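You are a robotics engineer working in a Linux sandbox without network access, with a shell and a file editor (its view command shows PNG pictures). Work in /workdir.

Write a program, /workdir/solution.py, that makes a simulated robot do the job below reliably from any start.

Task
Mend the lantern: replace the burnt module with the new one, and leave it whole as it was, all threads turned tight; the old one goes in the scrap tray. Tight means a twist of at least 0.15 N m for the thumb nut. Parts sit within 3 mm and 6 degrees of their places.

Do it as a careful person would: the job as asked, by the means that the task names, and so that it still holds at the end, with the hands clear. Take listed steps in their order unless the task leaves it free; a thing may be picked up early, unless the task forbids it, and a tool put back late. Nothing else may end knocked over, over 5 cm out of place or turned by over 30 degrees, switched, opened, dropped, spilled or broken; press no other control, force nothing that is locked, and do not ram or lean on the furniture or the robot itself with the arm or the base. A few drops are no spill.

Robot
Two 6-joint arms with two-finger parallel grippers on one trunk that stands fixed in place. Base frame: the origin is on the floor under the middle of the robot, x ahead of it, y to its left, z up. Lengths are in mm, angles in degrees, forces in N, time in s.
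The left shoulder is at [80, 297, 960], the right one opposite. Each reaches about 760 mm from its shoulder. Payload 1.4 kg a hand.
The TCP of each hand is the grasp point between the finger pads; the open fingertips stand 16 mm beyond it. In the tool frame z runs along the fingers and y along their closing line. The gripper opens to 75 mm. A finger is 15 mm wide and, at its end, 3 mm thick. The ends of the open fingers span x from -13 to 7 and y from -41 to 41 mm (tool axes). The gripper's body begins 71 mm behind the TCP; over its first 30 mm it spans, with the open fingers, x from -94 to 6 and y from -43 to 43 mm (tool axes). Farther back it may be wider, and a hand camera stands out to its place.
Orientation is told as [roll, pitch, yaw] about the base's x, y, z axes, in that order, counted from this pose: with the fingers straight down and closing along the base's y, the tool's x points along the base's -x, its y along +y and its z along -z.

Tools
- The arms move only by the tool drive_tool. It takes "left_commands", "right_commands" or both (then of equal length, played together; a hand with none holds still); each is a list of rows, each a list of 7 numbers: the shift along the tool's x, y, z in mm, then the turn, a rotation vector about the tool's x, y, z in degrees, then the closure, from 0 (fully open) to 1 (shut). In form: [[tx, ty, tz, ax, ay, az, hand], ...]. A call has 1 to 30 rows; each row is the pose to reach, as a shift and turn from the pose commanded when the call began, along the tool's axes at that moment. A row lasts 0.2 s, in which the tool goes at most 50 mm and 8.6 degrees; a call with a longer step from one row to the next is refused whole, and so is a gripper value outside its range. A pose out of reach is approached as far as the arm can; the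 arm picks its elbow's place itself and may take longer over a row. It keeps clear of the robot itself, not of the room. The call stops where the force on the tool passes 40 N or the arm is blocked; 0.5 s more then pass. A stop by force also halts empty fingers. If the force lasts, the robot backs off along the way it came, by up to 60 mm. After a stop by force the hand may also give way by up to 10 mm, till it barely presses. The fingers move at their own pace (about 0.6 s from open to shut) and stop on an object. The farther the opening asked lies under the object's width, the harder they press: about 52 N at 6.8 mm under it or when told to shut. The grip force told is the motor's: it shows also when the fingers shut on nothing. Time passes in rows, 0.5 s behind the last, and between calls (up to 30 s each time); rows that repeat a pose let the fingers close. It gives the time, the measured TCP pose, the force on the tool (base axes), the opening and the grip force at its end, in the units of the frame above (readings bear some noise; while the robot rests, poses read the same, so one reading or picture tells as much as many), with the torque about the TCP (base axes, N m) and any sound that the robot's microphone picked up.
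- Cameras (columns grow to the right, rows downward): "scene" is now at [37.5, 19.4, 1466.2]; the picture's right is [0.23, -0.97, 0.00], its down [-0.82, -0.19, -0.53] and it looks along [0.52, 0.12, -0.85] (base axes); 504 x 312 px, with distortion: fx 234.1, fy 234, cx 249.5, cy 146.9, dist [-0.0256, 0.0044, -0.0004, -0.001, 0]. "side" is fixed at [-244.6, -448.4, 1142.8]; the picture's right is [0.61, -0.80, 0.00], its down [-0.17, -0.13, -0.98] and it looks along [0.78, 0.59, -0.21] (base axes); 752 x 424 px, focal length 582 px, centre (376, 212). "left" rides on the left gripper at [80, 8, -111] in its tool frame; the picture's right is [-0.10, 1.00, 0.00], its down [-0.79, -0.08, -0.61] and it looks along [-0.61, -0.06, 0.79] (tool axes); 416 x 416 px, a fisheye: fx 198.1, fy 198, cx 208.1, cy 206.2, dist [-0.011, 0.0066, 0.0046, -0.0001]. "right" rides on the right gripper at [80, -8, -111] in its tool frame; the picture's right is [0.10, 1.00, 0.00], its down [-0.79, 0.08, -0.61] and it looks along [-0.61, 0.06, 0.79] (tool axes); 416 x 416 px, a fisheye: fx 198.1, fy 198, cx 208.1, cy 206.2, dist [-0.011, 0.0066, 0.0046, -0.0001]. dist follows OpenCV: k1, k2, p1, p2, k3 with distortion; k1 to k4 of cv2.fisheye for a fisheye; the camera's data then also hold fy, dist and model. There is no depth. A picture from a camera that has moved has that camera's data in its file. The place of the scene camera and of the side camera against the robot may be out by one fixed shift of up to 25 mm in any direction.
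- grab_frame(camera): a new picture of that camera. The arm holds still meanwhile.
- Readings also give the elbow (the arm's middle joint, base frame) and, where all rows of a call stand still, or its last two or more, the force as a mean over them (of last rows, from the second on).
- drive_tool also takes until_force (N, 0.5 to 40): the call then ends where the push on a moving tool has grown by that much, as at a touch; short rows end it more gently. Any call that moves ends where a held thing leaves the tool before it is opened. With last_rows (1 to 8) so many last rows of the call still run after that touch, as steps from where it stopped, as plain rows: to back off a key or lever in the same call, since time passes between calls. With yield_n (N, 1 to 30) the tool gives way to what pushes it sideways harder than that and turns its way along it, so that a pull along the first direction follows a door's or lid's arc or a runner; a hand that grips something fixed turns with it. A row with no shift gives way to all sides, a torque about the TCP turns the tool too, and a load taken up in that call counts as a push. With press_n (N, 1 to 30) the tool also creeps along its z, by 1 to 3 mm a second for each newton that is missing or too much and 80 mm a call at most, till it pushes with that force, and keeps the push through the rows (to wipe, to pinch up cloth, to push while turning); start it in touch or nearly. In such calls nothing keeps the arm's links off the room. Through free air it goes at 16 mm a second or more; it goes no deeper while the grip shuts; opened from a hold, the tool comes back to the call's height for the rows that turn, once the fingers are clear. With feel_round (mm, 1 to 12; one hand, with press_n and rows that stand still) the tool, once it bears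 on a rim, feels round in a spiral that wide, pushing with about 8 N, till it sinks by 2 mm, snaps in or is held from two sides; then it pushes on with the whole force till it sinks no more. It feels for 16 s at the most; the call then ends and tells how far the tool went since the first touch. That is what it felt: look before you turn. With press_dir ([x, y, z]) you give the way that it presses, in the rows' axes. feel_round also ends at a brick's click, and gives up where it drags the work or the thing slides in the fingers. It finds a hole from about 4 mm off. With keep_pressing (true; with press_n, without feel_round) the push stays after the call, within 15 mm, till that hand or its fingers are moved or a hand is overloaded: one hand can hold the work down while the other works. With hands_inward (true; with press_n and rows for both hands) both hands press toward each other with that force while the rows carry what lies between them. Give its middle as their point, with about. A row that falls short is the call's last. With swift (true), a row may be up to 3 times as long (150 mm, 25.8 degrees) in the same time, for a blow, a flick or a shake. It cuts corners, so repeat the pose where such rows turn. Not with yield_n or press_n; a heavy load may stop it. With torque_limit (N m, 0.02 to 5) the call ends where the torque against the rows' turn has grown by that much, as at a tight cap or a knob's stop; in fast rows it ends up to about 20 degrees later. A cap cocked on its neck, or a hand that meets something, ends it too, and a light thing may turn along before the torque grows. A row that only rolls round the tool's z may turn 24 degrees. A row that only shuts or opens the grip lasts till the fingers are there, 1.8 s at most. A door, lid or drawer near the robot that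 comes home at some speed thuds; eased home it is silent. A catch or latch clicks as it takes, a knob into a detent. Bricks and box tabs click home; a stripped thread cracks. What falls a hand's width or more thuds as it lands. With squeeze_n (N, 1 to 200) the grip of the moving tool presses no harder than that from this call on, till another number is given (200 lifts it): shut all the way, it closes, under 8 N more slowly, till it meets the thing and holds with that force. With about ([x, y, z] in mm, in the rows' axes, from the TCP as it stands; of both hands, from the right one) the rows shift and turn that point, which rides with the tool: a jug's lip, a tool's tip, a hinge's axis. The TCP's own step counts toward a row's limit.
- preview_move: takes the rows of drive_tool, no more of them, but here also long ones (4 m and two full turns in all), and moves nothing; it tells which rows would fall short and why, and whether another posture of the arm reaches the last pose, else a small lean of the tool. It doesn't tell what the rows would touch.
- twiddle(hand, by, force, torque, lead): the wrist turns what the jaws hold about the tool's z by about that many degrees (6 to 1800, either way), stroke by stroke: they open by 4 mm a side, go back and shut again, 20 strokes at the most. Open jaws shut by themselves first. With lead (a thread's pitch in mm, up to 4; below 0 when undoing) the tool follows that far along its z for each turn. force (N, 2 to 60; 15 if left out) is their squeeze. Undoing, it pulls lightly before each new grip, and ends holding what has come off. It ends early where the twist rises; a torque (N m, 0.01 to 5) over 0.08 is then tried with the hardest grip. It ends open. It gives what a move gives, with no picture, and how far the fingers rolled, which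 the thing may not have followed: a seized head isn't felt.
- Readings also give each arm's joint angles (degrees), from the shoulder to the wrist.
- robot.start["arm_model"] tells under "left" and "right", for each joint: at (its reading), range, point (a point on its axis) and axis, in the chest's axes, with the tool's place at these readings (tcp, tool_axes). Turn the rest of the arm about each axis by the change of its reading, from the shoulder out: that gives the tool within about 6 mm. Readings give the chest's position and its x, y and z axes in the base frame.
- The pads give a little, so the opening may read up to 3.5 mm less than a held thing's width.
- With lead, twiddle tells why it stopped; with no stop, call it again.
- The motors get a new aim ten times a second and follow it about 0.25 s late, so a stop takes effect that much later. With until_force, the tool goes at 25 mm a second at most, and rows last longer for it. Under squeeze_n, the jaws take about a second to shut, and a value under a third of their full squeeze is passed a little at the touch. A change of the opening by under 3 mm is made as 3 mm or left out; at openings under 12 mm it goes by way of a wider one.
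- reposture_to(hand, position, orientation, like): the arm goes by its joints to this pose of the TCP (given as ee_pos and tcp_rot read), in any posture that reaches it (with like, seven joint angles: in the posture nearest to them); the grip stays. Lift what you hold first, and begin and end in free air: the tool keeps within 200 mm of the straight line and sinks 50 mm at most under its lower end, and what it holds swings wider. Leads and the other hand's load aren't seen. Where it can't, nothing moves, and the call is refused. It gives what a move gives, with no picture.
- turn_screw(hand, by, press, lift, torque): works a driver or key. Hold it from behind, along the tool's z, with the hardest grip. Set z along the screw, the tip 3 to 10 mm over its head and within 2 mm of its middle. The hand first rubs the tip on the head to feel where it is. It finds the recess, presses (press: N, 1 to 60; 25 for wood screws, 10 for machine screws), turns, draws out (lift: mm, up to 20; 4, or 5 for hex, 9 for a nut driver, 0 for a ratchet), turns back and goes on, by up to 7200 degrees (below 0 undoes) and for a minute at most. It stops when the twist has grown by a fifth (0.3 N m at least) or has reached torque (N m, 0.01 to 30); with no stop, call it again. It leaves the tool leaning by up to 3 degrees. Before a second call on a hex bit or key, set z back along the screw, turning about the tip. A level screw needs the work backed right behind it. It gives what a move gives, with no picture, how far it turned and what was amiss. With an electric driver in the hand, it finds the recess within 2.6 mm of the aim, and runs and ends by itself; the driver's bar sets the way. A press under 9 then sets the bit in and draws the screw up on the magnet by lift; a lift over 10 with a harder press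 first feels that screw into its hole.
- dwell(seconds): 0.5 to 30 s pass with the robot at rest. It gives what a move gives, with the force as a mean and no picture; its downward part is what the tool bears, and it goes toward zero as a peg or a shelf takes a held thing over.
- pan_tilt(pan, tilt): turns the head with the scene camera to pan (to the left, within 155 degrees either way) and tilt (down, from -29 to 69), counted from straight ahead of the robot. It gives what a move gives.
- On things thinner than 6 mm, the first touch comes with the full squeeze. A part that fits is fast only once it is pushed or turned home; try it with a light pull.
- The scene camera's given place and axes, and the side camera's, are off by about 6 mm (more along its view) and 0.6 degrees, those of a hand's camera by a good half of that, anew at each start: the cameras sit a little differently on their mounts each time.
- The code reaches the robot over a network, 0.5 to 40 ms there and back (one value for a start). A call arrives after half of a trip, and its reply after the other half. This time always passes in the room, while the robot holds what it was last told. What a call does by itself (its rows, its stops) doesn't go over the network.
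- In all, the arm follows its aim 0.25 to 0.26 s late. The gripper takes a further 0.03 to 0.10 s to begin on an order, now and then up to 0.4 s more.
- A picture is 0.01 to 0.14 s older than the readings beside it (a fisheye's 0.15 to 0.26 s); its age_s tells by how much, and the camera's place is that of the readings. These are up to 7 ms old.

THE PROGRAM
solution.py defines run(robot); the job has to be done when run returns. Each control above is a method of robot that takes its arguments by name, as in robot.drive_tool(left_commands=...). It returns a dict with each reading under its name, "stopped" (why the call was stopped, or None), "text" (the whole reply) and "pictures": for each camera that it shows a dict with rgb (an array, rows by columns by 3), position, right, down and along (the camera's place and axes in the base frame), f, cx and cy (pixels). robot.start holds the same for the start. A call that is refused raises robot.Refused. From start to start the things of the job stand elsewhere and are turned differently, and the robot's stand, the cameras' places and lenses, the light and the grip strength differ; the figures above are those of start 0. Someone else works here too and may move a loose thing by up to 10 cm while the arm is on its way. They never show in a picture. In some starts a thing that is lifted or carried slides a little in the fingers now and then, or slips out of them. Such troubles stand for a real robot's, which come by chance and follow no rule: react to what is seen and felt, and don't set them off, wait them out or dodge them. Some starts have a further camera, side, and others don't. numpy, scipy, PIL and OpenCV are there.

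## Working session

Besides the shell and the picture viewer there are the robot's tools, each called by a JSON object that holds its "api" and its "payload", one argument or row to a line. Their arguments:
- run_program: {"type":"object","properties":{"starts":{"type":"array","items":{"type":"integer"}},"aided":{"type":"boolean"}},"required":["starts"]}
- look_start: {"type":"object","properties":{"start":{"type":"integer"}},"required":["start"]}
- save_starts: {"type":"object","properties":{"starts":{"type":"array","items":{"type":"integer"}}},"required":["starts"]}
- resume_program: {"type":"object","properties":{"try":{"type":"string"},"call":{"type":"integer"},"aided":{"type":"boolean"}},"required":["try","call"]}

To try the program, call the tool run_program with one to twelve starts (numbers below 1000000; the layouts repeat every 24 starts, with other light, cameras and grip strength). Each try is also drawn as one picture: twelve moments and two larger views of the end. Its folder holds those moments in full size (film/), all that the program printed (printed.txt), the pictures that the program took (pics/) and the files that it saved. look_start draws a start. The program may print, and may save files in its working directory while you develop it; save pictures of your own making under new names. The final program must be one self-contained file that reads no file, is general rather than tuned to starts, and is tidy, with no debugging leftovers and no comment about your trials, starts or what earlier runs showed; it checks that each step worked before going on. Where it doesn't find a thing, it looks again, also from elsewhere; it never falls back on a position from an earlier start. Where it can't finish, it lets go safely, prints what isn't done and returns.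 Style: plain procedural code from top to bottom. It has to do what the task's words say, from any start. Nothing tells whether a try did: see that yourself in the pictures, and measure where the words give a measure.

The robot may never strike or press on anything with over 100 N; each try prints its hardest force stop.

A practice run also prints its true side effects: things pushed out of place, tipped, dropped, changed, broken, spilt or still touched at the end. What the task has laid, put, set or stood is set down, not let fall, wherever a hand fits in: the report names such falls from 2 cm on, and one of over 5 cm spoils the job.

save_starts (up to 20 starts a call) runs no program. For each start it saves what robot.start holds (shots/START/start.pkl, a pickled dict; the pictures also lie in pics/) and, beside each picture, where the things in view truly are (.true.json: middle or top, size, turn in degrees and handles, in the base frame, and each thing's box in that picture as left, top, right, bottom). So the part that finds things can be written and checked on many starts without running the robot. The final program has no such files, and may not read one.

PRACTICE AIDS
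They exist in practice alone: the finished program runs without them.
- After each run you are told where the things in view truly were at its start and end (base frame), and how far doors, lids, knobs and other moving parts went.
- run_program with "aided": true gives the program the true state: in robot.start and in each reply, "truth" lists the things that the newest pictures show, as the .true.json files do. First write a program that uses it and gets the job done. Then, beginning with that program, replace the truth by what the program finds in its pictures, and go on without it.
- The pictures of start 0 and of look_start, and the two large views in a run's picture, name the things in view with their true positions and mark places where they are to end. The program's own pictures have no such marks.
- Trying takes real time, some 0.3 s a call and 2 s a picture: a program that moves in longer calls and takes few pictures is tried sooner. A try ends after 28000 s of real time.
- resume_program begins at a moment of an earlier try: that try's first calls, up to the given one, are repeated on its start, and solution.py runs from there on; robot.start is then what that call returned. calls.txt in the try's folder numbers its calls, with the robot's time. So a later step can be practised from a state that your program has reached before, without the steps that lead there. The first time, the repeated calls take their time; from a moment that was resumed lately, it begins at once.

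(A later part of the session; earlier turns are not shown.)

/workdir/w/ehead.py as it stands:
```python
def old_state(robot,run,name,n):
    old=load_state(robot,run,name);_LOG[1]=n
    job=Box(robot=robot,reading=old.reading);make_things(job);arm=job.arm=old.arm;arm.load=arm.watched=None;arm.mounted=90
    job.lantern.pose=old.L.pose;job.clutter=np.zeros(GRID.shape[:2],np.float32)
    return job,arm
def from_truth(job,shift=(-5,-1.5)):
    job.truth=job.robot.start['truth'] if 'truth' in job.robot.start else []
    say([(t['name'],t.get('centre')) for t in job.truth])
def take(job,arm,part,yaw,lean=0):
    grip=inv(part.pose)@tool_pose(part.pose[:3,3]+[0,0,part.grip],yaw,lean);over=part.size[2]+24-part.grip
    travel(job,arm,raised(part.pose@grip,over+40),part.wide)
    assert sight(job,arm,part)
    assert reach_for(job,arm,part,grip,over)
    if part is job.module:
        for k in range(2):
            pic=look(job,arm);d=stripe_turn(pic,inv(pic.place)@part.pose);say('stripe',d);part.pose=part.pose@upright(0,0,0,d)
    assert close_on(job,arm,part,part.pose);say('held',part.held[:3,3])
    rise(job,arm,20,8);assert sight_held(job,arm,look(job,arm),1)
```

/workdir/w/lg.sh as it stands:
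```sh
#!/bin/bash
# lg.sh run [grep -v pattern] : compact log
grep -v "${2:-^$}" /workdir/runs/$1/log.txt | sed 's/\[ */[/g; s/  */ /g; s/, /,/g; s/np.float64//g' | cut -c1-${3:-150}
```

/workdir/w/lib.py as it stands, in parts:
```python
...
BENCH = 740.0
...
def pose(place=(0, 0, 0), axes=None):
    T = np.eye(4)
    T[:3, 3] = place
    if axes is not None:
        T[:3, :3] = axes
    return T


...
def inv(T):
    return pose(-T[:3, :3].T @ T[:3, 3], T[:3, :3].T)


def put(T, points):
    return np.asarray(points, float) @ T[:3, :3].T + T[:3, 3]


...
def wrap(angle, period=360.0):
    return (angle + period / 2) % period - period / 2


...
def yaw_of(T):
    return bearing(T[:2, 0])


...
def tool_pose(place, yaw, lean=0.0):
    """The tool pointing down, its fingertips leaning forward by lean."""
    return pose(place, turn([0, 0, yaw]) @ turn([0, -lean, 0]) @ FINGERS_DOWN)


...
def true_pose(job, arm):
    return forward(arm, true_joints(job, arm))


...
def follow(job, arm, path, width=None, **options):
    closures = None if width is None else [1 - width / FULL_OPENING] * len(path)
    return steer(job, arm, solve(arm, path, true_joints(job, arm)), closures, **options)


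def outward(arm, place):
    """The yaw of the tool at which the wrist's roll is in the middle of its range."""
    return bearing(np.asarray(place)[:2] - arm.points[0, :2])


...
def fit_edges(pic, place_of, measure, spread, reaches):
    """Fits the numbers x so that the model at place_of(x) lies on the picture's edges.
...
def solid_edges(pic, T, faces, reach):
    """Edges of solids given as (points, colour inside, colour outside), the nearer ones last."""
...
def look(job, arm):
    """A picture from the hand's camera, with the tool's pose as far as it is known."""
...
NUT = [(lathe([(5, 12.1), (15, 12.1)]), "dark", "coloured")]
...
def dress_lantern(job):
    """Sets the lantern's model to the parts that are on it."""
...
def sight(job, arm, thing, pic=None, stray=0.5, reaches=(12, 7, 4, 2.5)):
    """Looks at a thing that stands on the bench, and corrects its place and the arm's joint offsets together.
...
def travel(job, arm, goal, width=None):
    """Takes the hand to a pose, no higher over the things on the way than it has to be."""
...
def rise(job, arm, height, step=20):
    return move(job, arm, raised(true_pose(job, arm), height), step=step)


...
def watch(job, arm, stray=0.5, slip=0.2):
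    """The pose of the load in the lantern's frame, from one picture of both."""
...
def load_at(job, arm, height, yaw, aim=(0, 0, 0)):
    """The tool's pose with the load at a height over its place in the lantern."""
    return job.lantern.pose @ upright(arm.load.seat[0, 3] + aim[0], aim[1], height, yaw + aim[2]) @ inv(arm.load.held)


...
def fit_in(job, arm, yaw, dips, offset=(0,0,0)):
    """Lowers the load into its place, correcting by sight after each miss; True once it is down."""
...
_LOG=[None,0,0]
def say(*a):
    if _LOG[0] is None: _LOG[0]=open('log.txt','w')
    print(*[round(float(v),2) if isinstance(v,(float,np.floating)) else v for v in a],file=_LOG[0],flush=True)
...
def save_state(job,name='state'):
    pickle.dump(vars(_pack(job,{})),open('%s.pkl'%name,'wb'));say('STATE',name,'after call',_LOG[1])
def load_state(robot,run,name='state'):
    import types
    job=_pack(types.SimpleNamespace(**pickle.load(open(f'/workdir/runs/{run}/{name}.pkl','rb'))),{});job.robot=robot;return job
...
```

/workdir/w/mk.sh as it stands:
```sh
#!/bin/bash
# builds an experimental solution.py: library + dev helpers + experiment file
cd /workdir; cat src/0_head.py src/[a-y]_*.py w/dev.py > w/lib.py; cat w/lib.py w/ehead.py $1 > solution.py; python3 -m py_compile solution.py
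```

```bash
cd /workdir; cat >> w/ehead.py <<'E'
def stroke(job,arm,N,z0,z1,a,b,width,wait,step=20,rest=1,**k):
    n=int(abs(b-a)/step)+1
    path=[tool_pose([*N[:2],BENCH+z0],a)]*wait+[tool_pose([*N[:2],BENCH+z0+(z1-z0)*i/n],a+(b-a)*i/n) for i in range(1,n+1)]
    return follow(job,arm,path+path[-1:]*rest,width,swift=step>8,**k)
def nowrel(job):
    T={}
    for t in job.reading['truth']:
        if 'centre' in t: T.setdefault(t['name'],[]).append(t)
    b=T['lantern base'][0];h=T.get('lantern hood',[b])[0]
    say('   REL base',b['centre'][:2],b['yaw'],b['tilt'],'hood',h['foot_top_z'],h['tilt'],'nuts',[(n['centre'][:2],wrap(n['yaw']-b['yaw']),n['foot_top_z'][0]) for n in T.get('thumb nut',[]) if n['foot_top_z'][0]>800])
def nut_height(job,arm,pic,nut):
    T0=inv(true_pose(job,arm)@arm.mount)@job.lantern.pose@nut.seat
    f=fit_edges(pic,lambda x:T0@pose(x),lambda T,r:solid_edges(pic,T,NUT,r),np.diag([.1,.1,3])**2,(6,4,2.5));say('   NUT z',f.x,f.support);return f.x[2]
E
cat > w/e18.py <<'E'
def spin(job,arm,nut,count,first):
    L=job.lantern
    for k in range(count):
        N=put(L.pose,nut.seat[:3,3]);mid=outward(arm,N);a,b=mid+106,mid-106;z=nut.seat[2,3]+19
        ok=stroke(job,arm,N,z,z-.6,a,b,18,3 if k or not first else 0,torque_limit=.12);nowrel(job)
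        if not ok: return
        nut.seat[2,3]=max(nut.seat[2,3]-.59,116);nut.fitted=True;arm.load=nut.held=None;dress_lantern(job)
        stroke(job,arm,N,z,z,b,a,44,2)
        pic=look(job,arm);assert sight(job,arm,L,pic,stray=2);nut_height(job,arm,pic,nut)
def run(robot):
    job=load_state(robot,'026_start0','nuton');_LOG[1]=365;arm=job.arm;L=job.lantern
    job.nuts[1].seat[2,3]=122
    spin(job,arm,job.nuts[1],9,True)
    rise(job,arm,30)
    part=job.nuts[0];take(job,arm,part,0)
    N=put(L.pose,[-47,0,0]);mid=outward(arm,N);a,b=mid+106,mid-106
    yaw=yaw_of(part.pose)+a-yaw_of(L.pose);part.seat[2,3]=122
    travel(job,arm,load_at(job,arm,140,yaw));watch(job,arm,3,.5)
    assert fit_in(job,arm,yaw,6)
    spin(job,arm,part,9,True)
    save_state(job,'both')
    for k in range(3):
        N=put(L.pose,[-47,0,0]);mid=outward(arm,N)
        for j in range(6):
            stroke(job,arm,N,134,134,mid+106-35*j,mid+106-35*j-35,18,0 if j else 3,step=12,rest=2);nowrel(job)
        stroke(job,arm,N,135,135,mid-104,mid+106,44,2);assert sight(job,arm,L,stray=4)
E
w/mk.sh w/e18.py
```

```text
(no output)
```

{"api": "resume_program", "payload": {
  "try": "runs/026_start0",
  "call": 365,
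  "aided": true
}}

```text
start 0: the program ran to its end; ended at 581 s after 63 calls; force stops 0; side effects: none; picture: runs/027_start0/film.png
truly, at the start (base frame, mm): lantern base middle [429.0, 232.0, 804.0], turned -31.0 degrees; new module middle [556.0, 151.0, 760.0], turned 125.0 degrees; cone reflector middle [429.0, 232.0, 811.0], turned -31.0 degrees; lantern globe middle [429.0, 232.0, 818.0], turned -31.0 degrees; lantern hood middle [429.0, 232.0, 860.0], turned -31.0 degrees; thumb nut middle [389.0, 256.0, 863.0], turned -31.0 degrees; thumb nut middle [469.0, 207.0, 863.0], turned -31.0 degrees; burnt module middle [429.0, 232.0, 812.0], turned -31.0 degrees; scrap tray top [544.0, 12.0, 744.0], turned -176.0 degrees; scrap tray middle [544.0, 12.0, 753.0], turned -176.0 degrees
truly, at the end (base frame, mm): lantern base middle [451.0, 231.0, 804.0], turned -15.0 degrees; new module middle [451.0, 231.0, 812.0], turned 165.0 degrees; cone reflector middle [450.0, 231.0, 811.0], turned 8.0 degrees; lantern globe middle [451.0, 231.0, 818.0], turned -11.0 degrees; lantern hood middle [452.0, 231.0, 860.0], turned -15.0 degrees; thumb nut middle [406.0, 243.0, 867.0], turned 75.0 degrees; thumb nut middle [496.0, 219.0, 867.0], turned 30.0 degrees; burnt module middle [352.0, 480.0, 760.0], turned 32.0 degrees; scrap tray top [544.0, 12.0, 744.0], turned -176.0 degrees; scrap tray middle [544.0, 12.0, 753.0], turned -176.0 degrees; leaflet middle [779.0, 130.0, 873.0], turned -105.0 degrees; round lens middle [435.0, 620.0, 745.0], turned -90.0 degrees; wide reflector middle [525.0, 610.0, 751.0], turned -90.0 degrees; torch bezel middle [615.0, 590.0, 750.0], turned -90.0 degrees
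```

```bash
cd /workdir; w/lg.sh 027_start0 "HELD" 335 | sed 's/tilt .*//; s/dq \[[^]]*\]//; s/\.0\([],) ]\)/\1/g' > /tmp/l; sed '/STATE both/,$d' /tmp/l | grep "REL\|NUT\|PART\|stopped" | tr '\n' '|' | sed 's/| NUT/ NUT/g' | tr '|' '\n' ; sed -n '/STATE both/,$p' /tmp/l | tr '\n' '|' | sed 's/| REL/ REL/g' | tr '|' '\n'
```

```text
 REL base [431,231] -31 0 hood [844,875] 0 nuts [([472,207],25,861)] NUT z [0.04 0.02 0.24] 40.51
 REL base [432,231] -31 0 hood [844,875] 0 nuts [([472,206],168,861)] NUT z [0.06 0.02 0.25] 38.85
 REL base [432,230] -31 0 hood [844,875] 0 nuts [([472,206],-44,860)] NUT z [0.06 0.02 0.2 ] 39.52
 REL base [433,230] -32 0 hood [844,875] 0 nuts [([472,205],114,860)] NUT z [0.08 0.03 0.22] 36.59
 . 378 t 505.8 15 l [469.9 202.2 877.6] 54.9 F [4.5,-0.8,2.5] [-0.03,-0.11,-0.03] o 22.4 29.9 ['stopped in row 7 (left hand): the torque grew by the amount asked; the commanded pose is now the measured one']
 REL base [433,230] -32 0 hood [844,875] 0 nuts [([473,205],74,859)]
 PART in L [-64.62 5.24 142.69] yaw 115.08 
 PART in L [-47.96 0.85 133.38] yaw 128.36 
 PART in L [-46.01 0.67 124.36] yaw 128.33 
 PART in L [-46.37 0.17 123.24] yaw 128.56 
 REL base [452,230] -16 1 hood [844,876] 1 nuts [([406,242],3,861),([497,216],44,860)] NUT z [0.03 0.02 -0.14] 39.69
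 . 404 t 541.8 15 l [400.9 237.1 879. ] 83.4 F [0.3,-0.5,1.5] [0.05,-0.14,-0.09] o 21.8 25.6 ['stopped in row 6 (left hand): the torque grew by the amount asked; the commanded pose is now the measured one']
 REL base [452,231] -16 0 hood [844,875] 0 nuts [([407,244],-11,861),([497,218],45,859)]
STATE both after call 404
 . 405 t 544 8 l [399.4 238. 878.4] 61.5 F [-3.9,0.4,2.4] [-0.13,-0.12,0.01] o 21.8 25.5  REL base [452,231] -16 0 hood [844,875] 0 nuts [([407,244],-33,861),([497,218],45,859)]
 . 406 t 545.5 5 l [398.7 239.3 878.4] 26.6 F [-3.9,1,1.2] [-0.11,0.01,0.04] o 21.6 25.1  REL base [452,231] -16 0 hood [844,875] 0 nuts [([407,244],-68,861),([497,218],45,859)]
 . 407 t 547 5 l [398.7 241.1 877.9] -8.4 F [-3.5,1.5,1.9] [-0.18,0.04,0.03] o 21.6 26.3  REL base [452,231] -16 0 hood [844,875] 0 nuts [([406,243],-103,861),([497,218],45,859)]
 . 408 t 548.5 5 l [399.7 243.1 878.2] -43.3 F [3.2,1.9,2.4] [-0.15,0.13,0.07] o 21.6 25.9  REL base [452,231] -16 0 hood [844,876] 0 nuts [([406,243],-138,861),([497,217],45,859)]
 . 409 t 550.1 5 l [400.2 242.6 878. ] -78.5 F [2.7,2.2,3.4] [-0.13,0.22,0.06] o 21.6 25.5  REL base [451,230] -16 1 hood [844,877] 1 nuts [([406,242],-173,861),([496,216],45,860)]
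 . 410 t 551.6 5 l [402. 242.6 877.5] -113.3 F [4.2,0.4,1.3] [-0.05,0.22,0.04] o 21.6 25.8  REL base [451,230] -16 1 hood [844,876] 1 nuts [([406,242],152,861),([496,217],45,860)]
 . 411 t 554.9 14 l [398.5 237.9 874.2] 96.6 F [3.1,-0.4,-0.3] [-0.03,0.03,-0.05] o 43.5 0.1 
 SEE 412 lantern rms 0.39 sup 175 / 360  dW [0.31 0.81 0.6 ] -> [445.5 224.8] -17.6
 . 413 t 557.1 8 l [400.6 240.2 873.7] 61.8 F [-3.2,-0.3,-0.7] [-0.08,-0.04,0.07] o 22.7 31.1  REL base [452,231] -16 0 hood [844,875] 0 nuts [([406,244],117,861),([497,218],45,859)]
 . 414 t 558.6 5 l [400.7 240.1 873.8] 26.9 F [-2.2,1.2,-0.2] [-0.12,-0.02,0.07] o 22.7 30.5  REL base [452,231] -16 0 hood [844,875] 0 nuts [([406,244],81,860),([497,218],45,859)]
 . 415 t 560.2 5 l [401. 241.3 873.5] -8.3 F [-4.3,1.2,0.6] [-0.26,0,0.08] o 22.7 30.5  REL base [451,231] -16 0 hood [844,875] 0 nuts [([406,243],45,860),([497,218],45,859)]
 . 416 t 561.7 5 l [402. 241.7 873.6] -43.4 F [4.9,0.5,0.5] [-0.06,0.25,0] o 22.7 30.3  REL base [451,231] -16 0 hood [844,876] 0 nuts [([406,243],10,860),([497,218],45,859)]
 . 417 t 563.2 5 l [402.1 241.9 873.1] -78.6 F [4.2,0.5,0.4] [-0.05,0.29,0.08] o 22.7 30.6  REL base [451,231] -15 0 hood [844,875] 0 nuts [([406,243],-27,860),([497,218],44,859)]
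 . 418 t 564.8 5 l [401.7 241.5 872.9] -113.1 F [3.7,1,0.5] [-0.02,0.03,0.03] o 22.7 29.5  REL base [451,231] -15 0 hood [844,875] 0 nuts [([406,243],-62,860),([497,218],44,859)]
 . 419 t 568.1 14 l [399.6 237.7 874.2] 96.6 F [-0.3,0.9,-0.2] [-0.07,-0.05,-0.07] o 43.7 0.1 
 SEE 420 lantern rms 0.39 sup 175 / 359  dW [0.05 0.18 0.81] -> [445.6 225. ] -16.7
 . 421 t 570.3 8 l [400.5 239. 874.4] 61.6 F [-4.4,0.6,0.4] [-0.03,-0.02,0.05] o 22.9 30.4  REL base [451,231] -15 0 hood [844,875] 0 nuts [([406,243],-97,860),([497,219],44,859)]
 . 422 t 571.8 5 l [400.5 239.8 874.5] 26.3 F [-4.4,0,-0.1] [-0.11,-0.24,0.03] o 22.9 30.7  REL base [451,231] -15 0 hood [844,875] 0 nuts [([406,243],-131,860),([497,219],44,859)]
 . 423 t 573.3 5 l [400.5 240.7 874.2] -8.1 F [-3.7,0.2,0] [-0.18,-0.05,0.03] o 22.9 30.7  REL base [451,231] -15 0 hood [844,875] 0 nuts [([406,243],-165,860),([497,218],44,859)]
 . 424 t 574.9 5 l [401.3 241.6 874.5] -43.6 F [4.1,1.3,-0.1] [-0.11,0.08,0.07] o 22.9 30.7  REL base [451,231] -15 0 hood [844,876] 0 nuts [([406,243],159,860),([496,218],44,859)]
 . 425 t 576.4 5 l [401.5 241.8 874. ] -78.3 F [4.8,0.1,0.9] [-0.04,0.07,0.06] o 22.9 30.8  REL base [451,231] -15 0 hood [844,875] 0 nuts [([406,243],125,860),([496,219],44,859)]
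 . 426 t 577.9 5 l [401.8 241.3 873.3] -113.3 F [4.5,0.8,-0.5] [-0.02,0.05,0.03] o 22.9 29.9  REL base [451,231] -15 0 hood [844,875] 0 nuts [([406,243],90,860),([496,219],45,859)]
 . 427 t 581.2 14 l [399.1 237.9 874.8] 96.4 F [2.1,0.4,-0.5] [0,0.07,0.01] o 43.8 0 
 SEE 428 lantern rms 0.43 sup 170 / 361  dW [-0.5 -0.58 0.37] -> [445. 224.5] -16.4
```

```bash
cd /workdir; ls; ls src w runs | head -120; wc -l src/*.py; cat src/0_head.py src/a_geo.py src/b_arm.py
```

```text
__pycache__
pics
runs
shots
solution.py
src
start0
w
runs:
003_start0
004_start0
005_start0
005_start18
006_start0
007_start0
008_start0
009_start0
010_start0
011_start0
012_start0
013_start0
014_start0
015_start0
016_start0
017_start0
018_start0
019_start0
020_start0
021_start0
022_start0
023_start0
024_start0
025_start0
026_start0
027_start0

src:
0_head.py
a_geo.py
b_arm.py
c_cam.py
d_see.py
e_plan.py
f_handle.py

w:
__pycache__
a.png
an14.py
b.png
c.png
cal1.pkl
cal1.py
cal2.py
cal3.py
cal4.py
cal5.py
cal6.py
cal7.py
chk.py
d.png
dev.py
dump.py
e.png
e1.py
e10.py
e11.py
e12.py
e13.py
e14.py
e15.py
e16.py
e17.py
e18.py
e2.py
e3.py
e4.py
e5.py
e6.py
e7.py
e8.py
e9.py
ehead.py
ex.py
f.png
kin0.py
km.py
lg.sh
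lib.py
mk.sh
mont.py
off.py
p48.png
p56.png
p58.png
p60.png
p65.png
p75.png
summ.py
t1.py
tab.py
vis0.py
   37 src/0_head.py
   88 src/a_geo.py
  187 src/b_arm.py
  202 src/c_cam.py
  147 src/d_see.py
   63 src/e_plan.py
   90 src/f_handle.py
  814 total
"""Mends the lantern."""
import cv2
import numpy as np
from scipy.spatial.transform import Rotation

BENCH = 740.0
CELL = 4.0
GRID = np.dstack(np.meshgrid(np.arange(100, 900, CELL), np.arange(-700, 700, CELL), indexing="ij"))
FINGERS_DOWN = np.diag([-1.0, 1.0, -1.0])
JOINTS = [0, 1, 3, 4, 5, 6]
JOINT_FRICTION = np.array([0.2, 0.7, 0.48, 0.38, 0.45, 0.4])
GEAR_PLAY = np.array([0.17, 0, 0, 0, 0.1, 0.25])
WIND_UP = np.array([1.0, -1.5, -1.2, 1.5, 2.0, 2.0])
WRIST_TIPPING = -0.5
FULL_OPENING, SQUEEZE = 75.0, 5.0
RODS = (-47.0, 47.0)
FINGER = np.array([(-34.8, 1.2, -17.9), (-18.6, 0.1, 0.5), (-9.1, 0.1, 11.4), (-4.7, 0.0, 15.4), (4.5, 0.25, 16.0),
                   (5.5, 2.7, 15.9), (5.4, 7.65, -11.25), (5.2, 19.4, -38.7), (5.75, 23.55, -50.3)])
GRIPPER_EDGE = np.array([(5, y, -58) for y in range(-60, 61, 20)] + [(5, 90, -110), (60, 60, -200), (60, -60, -200), (5, -90, -110)], float)
FINGER_HULL = np.array([(0, 2, 16), (5, 8, -11), (5, 23, -50), (-18, 2, 0), (-35, 4, -18), (-55, 6, -32), (-70, 10, -50),
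                        (-35, 16, -50)], float)
HAND_HULL = np.array([(x, y, -71) for x in (-94, -60, -27, 6) for y in (15, 45)] + [(x, 22, -85) for x in (40, 75, 105)]
                     + [(x, 40, z) for x in (-90, 10) for z in (-130, -190)] + [(100, 22, -130)], float)
CLUTTER_RANGE, CLUTTER_HEIGHT = 100.0, 120.0


class Box:
    """A plain record."""

    def __init__(self, **fields):
        vars(self).update(fields)


class Trouble(Exception):
    pass


# ---------------------------------------------------------------- geometry

def turn(vector):
    """Rotation matrix of a rotation vector in degrees."""
    return cv2.Rodrigues(np.radians(np.asarray(vector, float)))[0]


def turn_of(matrix):
    return Rotation.from_matrix(matrix).as_rotvec(degrees=True)


def pose(place=(0, 0, 0), axes=None):
    T = np.eye(4)
    T[:3, 3] = place
    if axes is not None:
        T[:3, :3] = axes
    return T


def upright(x, y, z, yaw=0.0):
    return pose([x, y, z], turn([0, 0, yaw]))


def raised(T, height):
    return pose([0, 0, height]) @ T


def inv(T):
    return pose(-T[:3, :3].T @ T[:3, 3], T[:3, :3].T)


def put(T, points):
    return np.asarray(points, float) @ T[:3, :3].T + T[:3, 3]


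def squared(matrix):
    u, _, v = np.linalg.svd(matrix)
    return u @ v


def wrap(angle, period=360.0):
    return (angle + period / 2) % period - period / 2


def bearing(vector):
    return float(np.degrees(np.arctan2(vector[1], vector[0])))


def yaw_of(T):
    return bearing(T[:2, 0])


def tilt_of(T):
    return float(np.degrees(np.arccos(np.clip(T[2, 2], -1, 1))))


def tool_pose(place, yaw, lean=0.0):
    """The tool pointing down, its fingertips leaning forward by lean."""
    return pose(place, turn([0, 0, yaw]) @ turn([0, -lean, 0]) @ FINGERS_DOWN)


def tool_yaw(T):
    return wrap(bearing(T[:2, 1]) - 90)


def between(A, B, share):
    return pose(A[:3, 3] + share * (B[:3, 3] - A[:3, 3]),
                turn(share * turn_of(B[:3, :3] @ A[:3, :3].T)) @ A[:3, :3])


def ramp(value, zero, one):
    return np.clip((value - zero) / (one - zero), 0, 1).astype(np.float32)


def prism(rings, at=(0, 0)):
    """Corner points of a convex solid, from rings of (z, half length, half width, corner radius)."""
    angle = np.radians(np.concatenate([np.linspace(0, 90, 10) + 90 * i for i in range(4)]))
    sx, sy = np.repeat([1, -1, -1, 1], 10), np.repeat([1, 1, -1, -1], 10)
    return np.vstack([np.column_stack([at[0] + sx * (a - r) + r * np.cos(angle),
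                                       at[1] + sy * (b - r) + r * np.sin(angle), np.full(40, z)])
                      for z, a, b, r in rings])


def lathe(rings, at=(0, 0)):
    """Corner points of a convex round solid, from rings of (z, radius)."""
    return prism([(z, r, r, r) for z, r in rings], at)


# ---------------------------------------------------------------- the arm

def make_arm(job, side):
    model = job.robot.start["arm_model"][side]
    chest = np.array(job.reading["chest position"], float)
    axes = np.array(model["axis"], float)[JOINTS]
    raw = job.robot.start["pictures"][side]
    arm = Box(side=side, axes=axes / np.linalg.norm(axes, axis=1)[:, None],
              points=np.array(model["point"], float)[JOINTS] + chest,
              at=np.array(model["at"], float)[JOINTS], limits=np.array(model["range"], float)[JOINTS],
              home=pose(model["tcp"] + chest, squared(np.array(model["tool_axes"], float).T)),
              offset=np.zeros(6), sense=np.zeros(6), trim=np.zeros(6), closure=0.0,
              travel=np.zeros(6), load=None, watched=None, mounted=0, spread=np.diag([1.2] * 6 + [1.0] * 3) ** 2)
    arm.mount = inv(read_pose(job, arm)) @ camera_place(raw)
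    arm.command = forward(arm, joints(job, arm))
    return arm


def read_pose(job, arm):
    angles = Rotation.from_euler("xyz", job.reading[arm.side + "_tcp_rot"], degrees=True)
    return pose(job.reading[arm.side + "_ee_pos"], angles.as_matrix() @ FINGERS_DOWN)


def joints(job, arm):
    """The joint readings, refined by the finer reading of the tool's place."""
    coarse = np.array(job.reading[arm.side + "_joint angles"], float)[JOINTS]
    T, jacobian = forward(arm, coarse, True)
    miss = read_pose(job, arm)[:3, 3] - T[:3, 3]
    lever = np.radians(jacobian[:3])
    return coarse + np.linalg.solve(lever.T @ lever + 10 * np.eye(6), lever.T @ miss)


def opening(job, arm):
    return float(job.reading[arm.side + "_opening"])


def forward(arm, q, with_jacobian=False):
    T, axes, points = np.eye(4), [], []
    for axis, point, angle in zip(arm.axes, arm.points, q - arm.at):
        axes.append(T[:3, :3] @ axis)
        points.append(put(T, point))
        R = turn(axis * angle)
        T = T @ pose(point - R @ point, R)
    T = T @ arm.home
    if with_jacobian:
        return T, np.vstack([np.cross(axes, T[:3, 3] - np.array(points)).T, np.transpose(axes)])
    return T


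def inverse(arm, T, seed=None):
    """Joint angles for a tool pose, or None if there are none."""
    if seed is None:
        way = outward(arm, T[:3, 3])
        seed = [way * arm.axes[0, 2], 40, 75, 65, 90, -wrap(tool_yaw(T) - way) * arm.axes[0, 2]]
    q = np.array(seed, float)
    for _ in range(25):
        now, jacobian = forward(arm, q, True)
        miss = np.r_[T[:3, 3] - now[:3, 3], cv2.Rodrigues(T[:3, :3] @ now[:3, :3].T)[0][:, 0]]
        step = np.degrees(np.linalg.lstsq(jacobian, miss, rcond=None)[0])
        q += step * min(1, 20 / (np.abs(step).max() + 1e-9))
        if np.abs(step).max() < 0.02:
            return q
    return None


def headroom(arm, q):
    """How many degrees the joints stay inside their ranges."""
    return min((q - arm.limits[:, 0]).min(), (arm.limits[:, 1] - q).min())


def reaches(arm, T, margin=3.0):
    q = inverse(arm, T)
    return q is not None and headroom(arm, q - arm.offset) > margin


def slack(arm, q, sense):
    """What the gears' play adds to the joint readings: some links trail their motors, and the wrist tips over."""
    play = -sense * GEAR_PLAY
    play[4] = WRIST_TIPPING * (0.7 * np.tanh(q[5] / 15) + 0.3 * np.sin(np.radians(q[5])))
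    return play


def true_joints(job, arm):
    q = joints(job, arm)
    return q + arm.offset + slack(arm, q, arm.sense)


def true_pose(job, arm):
    return forward(arm, true_joints(job, arm))


def send(job, arm, poses, closures, **options):
    """Drives through commanded poses; returns False if the robot cut the move short."""
    steps, last, limit = [], arm.command, 3 if options.get("swift") else 1
    for T, closure in zip(poses, closures):
        gap = inv(last) @ T
        count = int(max(np.linalg.norm(gap[:3, 3]) / 49, np.linalg.norm(turn_of(gap[:3, :3])) / 8.5) / limit) + 1
        steps += [(between(last, T, (i + 1) / count), closure) for i in range(count)]
        last = T
    for first in range(0, len(steps), 30):
        chunk, origin = steps[first:first + 30], inv(arm.command)
        rows = [[*(origin @ T)[:3, 3].tolist(), *turn_of((origin @ T)[:3, :3]).tolist(), float(closure)]
                for T, closure in chunk]
        job.reading = job.robot.drive_tool(**{arm.side + "_commands": rows}, **options)
        arm.command, arm.closure = chunk[-1]
        trace(job, arm, rows)
        if job.reading["stopped"] or "short by" in job.reading["text"]:
            arm.command = forward(arm, joints(job, arm))
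            return False
    return True


def solve(arm, path, seed):
    """Joint angles along a path of tool poses."""
    angles = []
    for T in path:
        seed = inverse(arm, T, seed)
        if seed is None or headroom(arm, seed - arm.offset) < -3:
            raise Trouble("a pose is out of the arm's reach")
        angles.append(seed)
    return angles


def steer(job, arm, angles, closures=None, **options):
    """Takes the true joints through these angles, leading each by what its friction holds back."""
    last = true_joints(job, arm)
    lead, sense, poses = np.zeros(6), arm.sense, []
    for q in angles:
        moves = np.abs(q - last) > 0.04
        lead, sense = np.where(moves, np.sign(q - last), lead), np.where(moves, np.sign(q - last), sense)
        arm.travel += np.abs(q - last) * moves
        last = np.where(moves, q, last)
        q = q - arm.offset - slack(arm, q, sense) + lead * JOINT_FRICTION
        poses.append(forward(arm, np.clip(q, *(arm.limits.T + [[0.3], [-0.3]]))))
    arm.sense = sense
    return send(job, arm, poses, [arm.closure] * len(angles) if closures is None else closures, **options)


def follow(job, arm, path, width=None, **options):
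    closures = None if width is None else [1 - width / FULL_OPENING] * len(path)
    return steer(job, arm, solve(arm, path, true_joints(job, arm)), closures, **options)


def outward(arm, place):
    """The yaw of the tool at which the wrist's roll is in the middle of its range."""
    return bearing(np.asarray(place)[:2] - arm.points[0, :2])


def line(arm, A, B, step=35.0):
    """Poses along a straight line, with the wrist rolling the way that its range allows."""
    a, b = (outward(arm, T[:3, 3]) + wrap(tool_yaw(T) - outward(arm, T[:3, 3])) for T in (A, B))
    A, B = (pose(T[:3, 3], turn([0, 0, -yaw]) @ T[:3, :3]) for T, yaw in ((A, a), (B, b)))
    angle = np.hypot(b - a, np.linalg.norm(turn_of(B[:3, :3] @ A[:3, :3].T)))
    count = int(max(np.linalg.norm(B[:3, 3] - A[:3, 3]) / step, angle / 7.5)) + 1
    shares = np.arange(1, count + 1) / count
    return [pose(T[:3, 3], turn([0, 0, a + share * (b - a)]) @ T[:3, :3])
            for share, T in ((share, between(A, B, share)) for share in shares)]


def move(job, arm, T, width=None, step=35.0):
    return follow(job, arm, line(arm, true_pose(job, arm), T, step) + [T], width)


def lower(job, arm, T, press=0.0):
    """Comes down to a pose with every joint arriving from the same side each time, so that the tool lands alike.

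    press is how far it then goes on, or tries to.
    """
    down = line(arm, true_pose(job, arm), raised(T, 9), 20)
    beyond = [raised(T, -depth) for depth in np.linspace(0, press, int(np.ceil(press / 2.5)) + 1)]
    angles = solve(arm, down + beyond, true_joints(job, arm))
    down, beyond = angles[:len(down)], angles[len(down):]
    levers = forward(arm, beyond[0], True)[1][:3]
    wind = WIND_UP * [1, 1, 1, 1, -np.sign(levers[:, 0] @ levers[:, 4]), 1]
    above = down[-1] - beyond[0]
    wind = np.sign(wind) * np.maximum(np.abs(wind), np.sign(wind) * above)
    angles = [q + wind - above for q in down] + [beyond[0] + wind * share for share in (1, 0.75, 0.5, 0.25)] + beyond
    whole = steer(job, arm, [q + arm.trim for q in angles + angles[-1:]])
    if whole and not press:
        arm.trim += 0.5 * np.clip(beyond[0] - true_joints(job, arm), -0.5, 0.5)
    return whole


def set_grip(job, arm, width, rows=1, **options):
    return send(job, arm, [arm.command] * rows, [1 - width / FULL_OPENING] * rows, **options)
```

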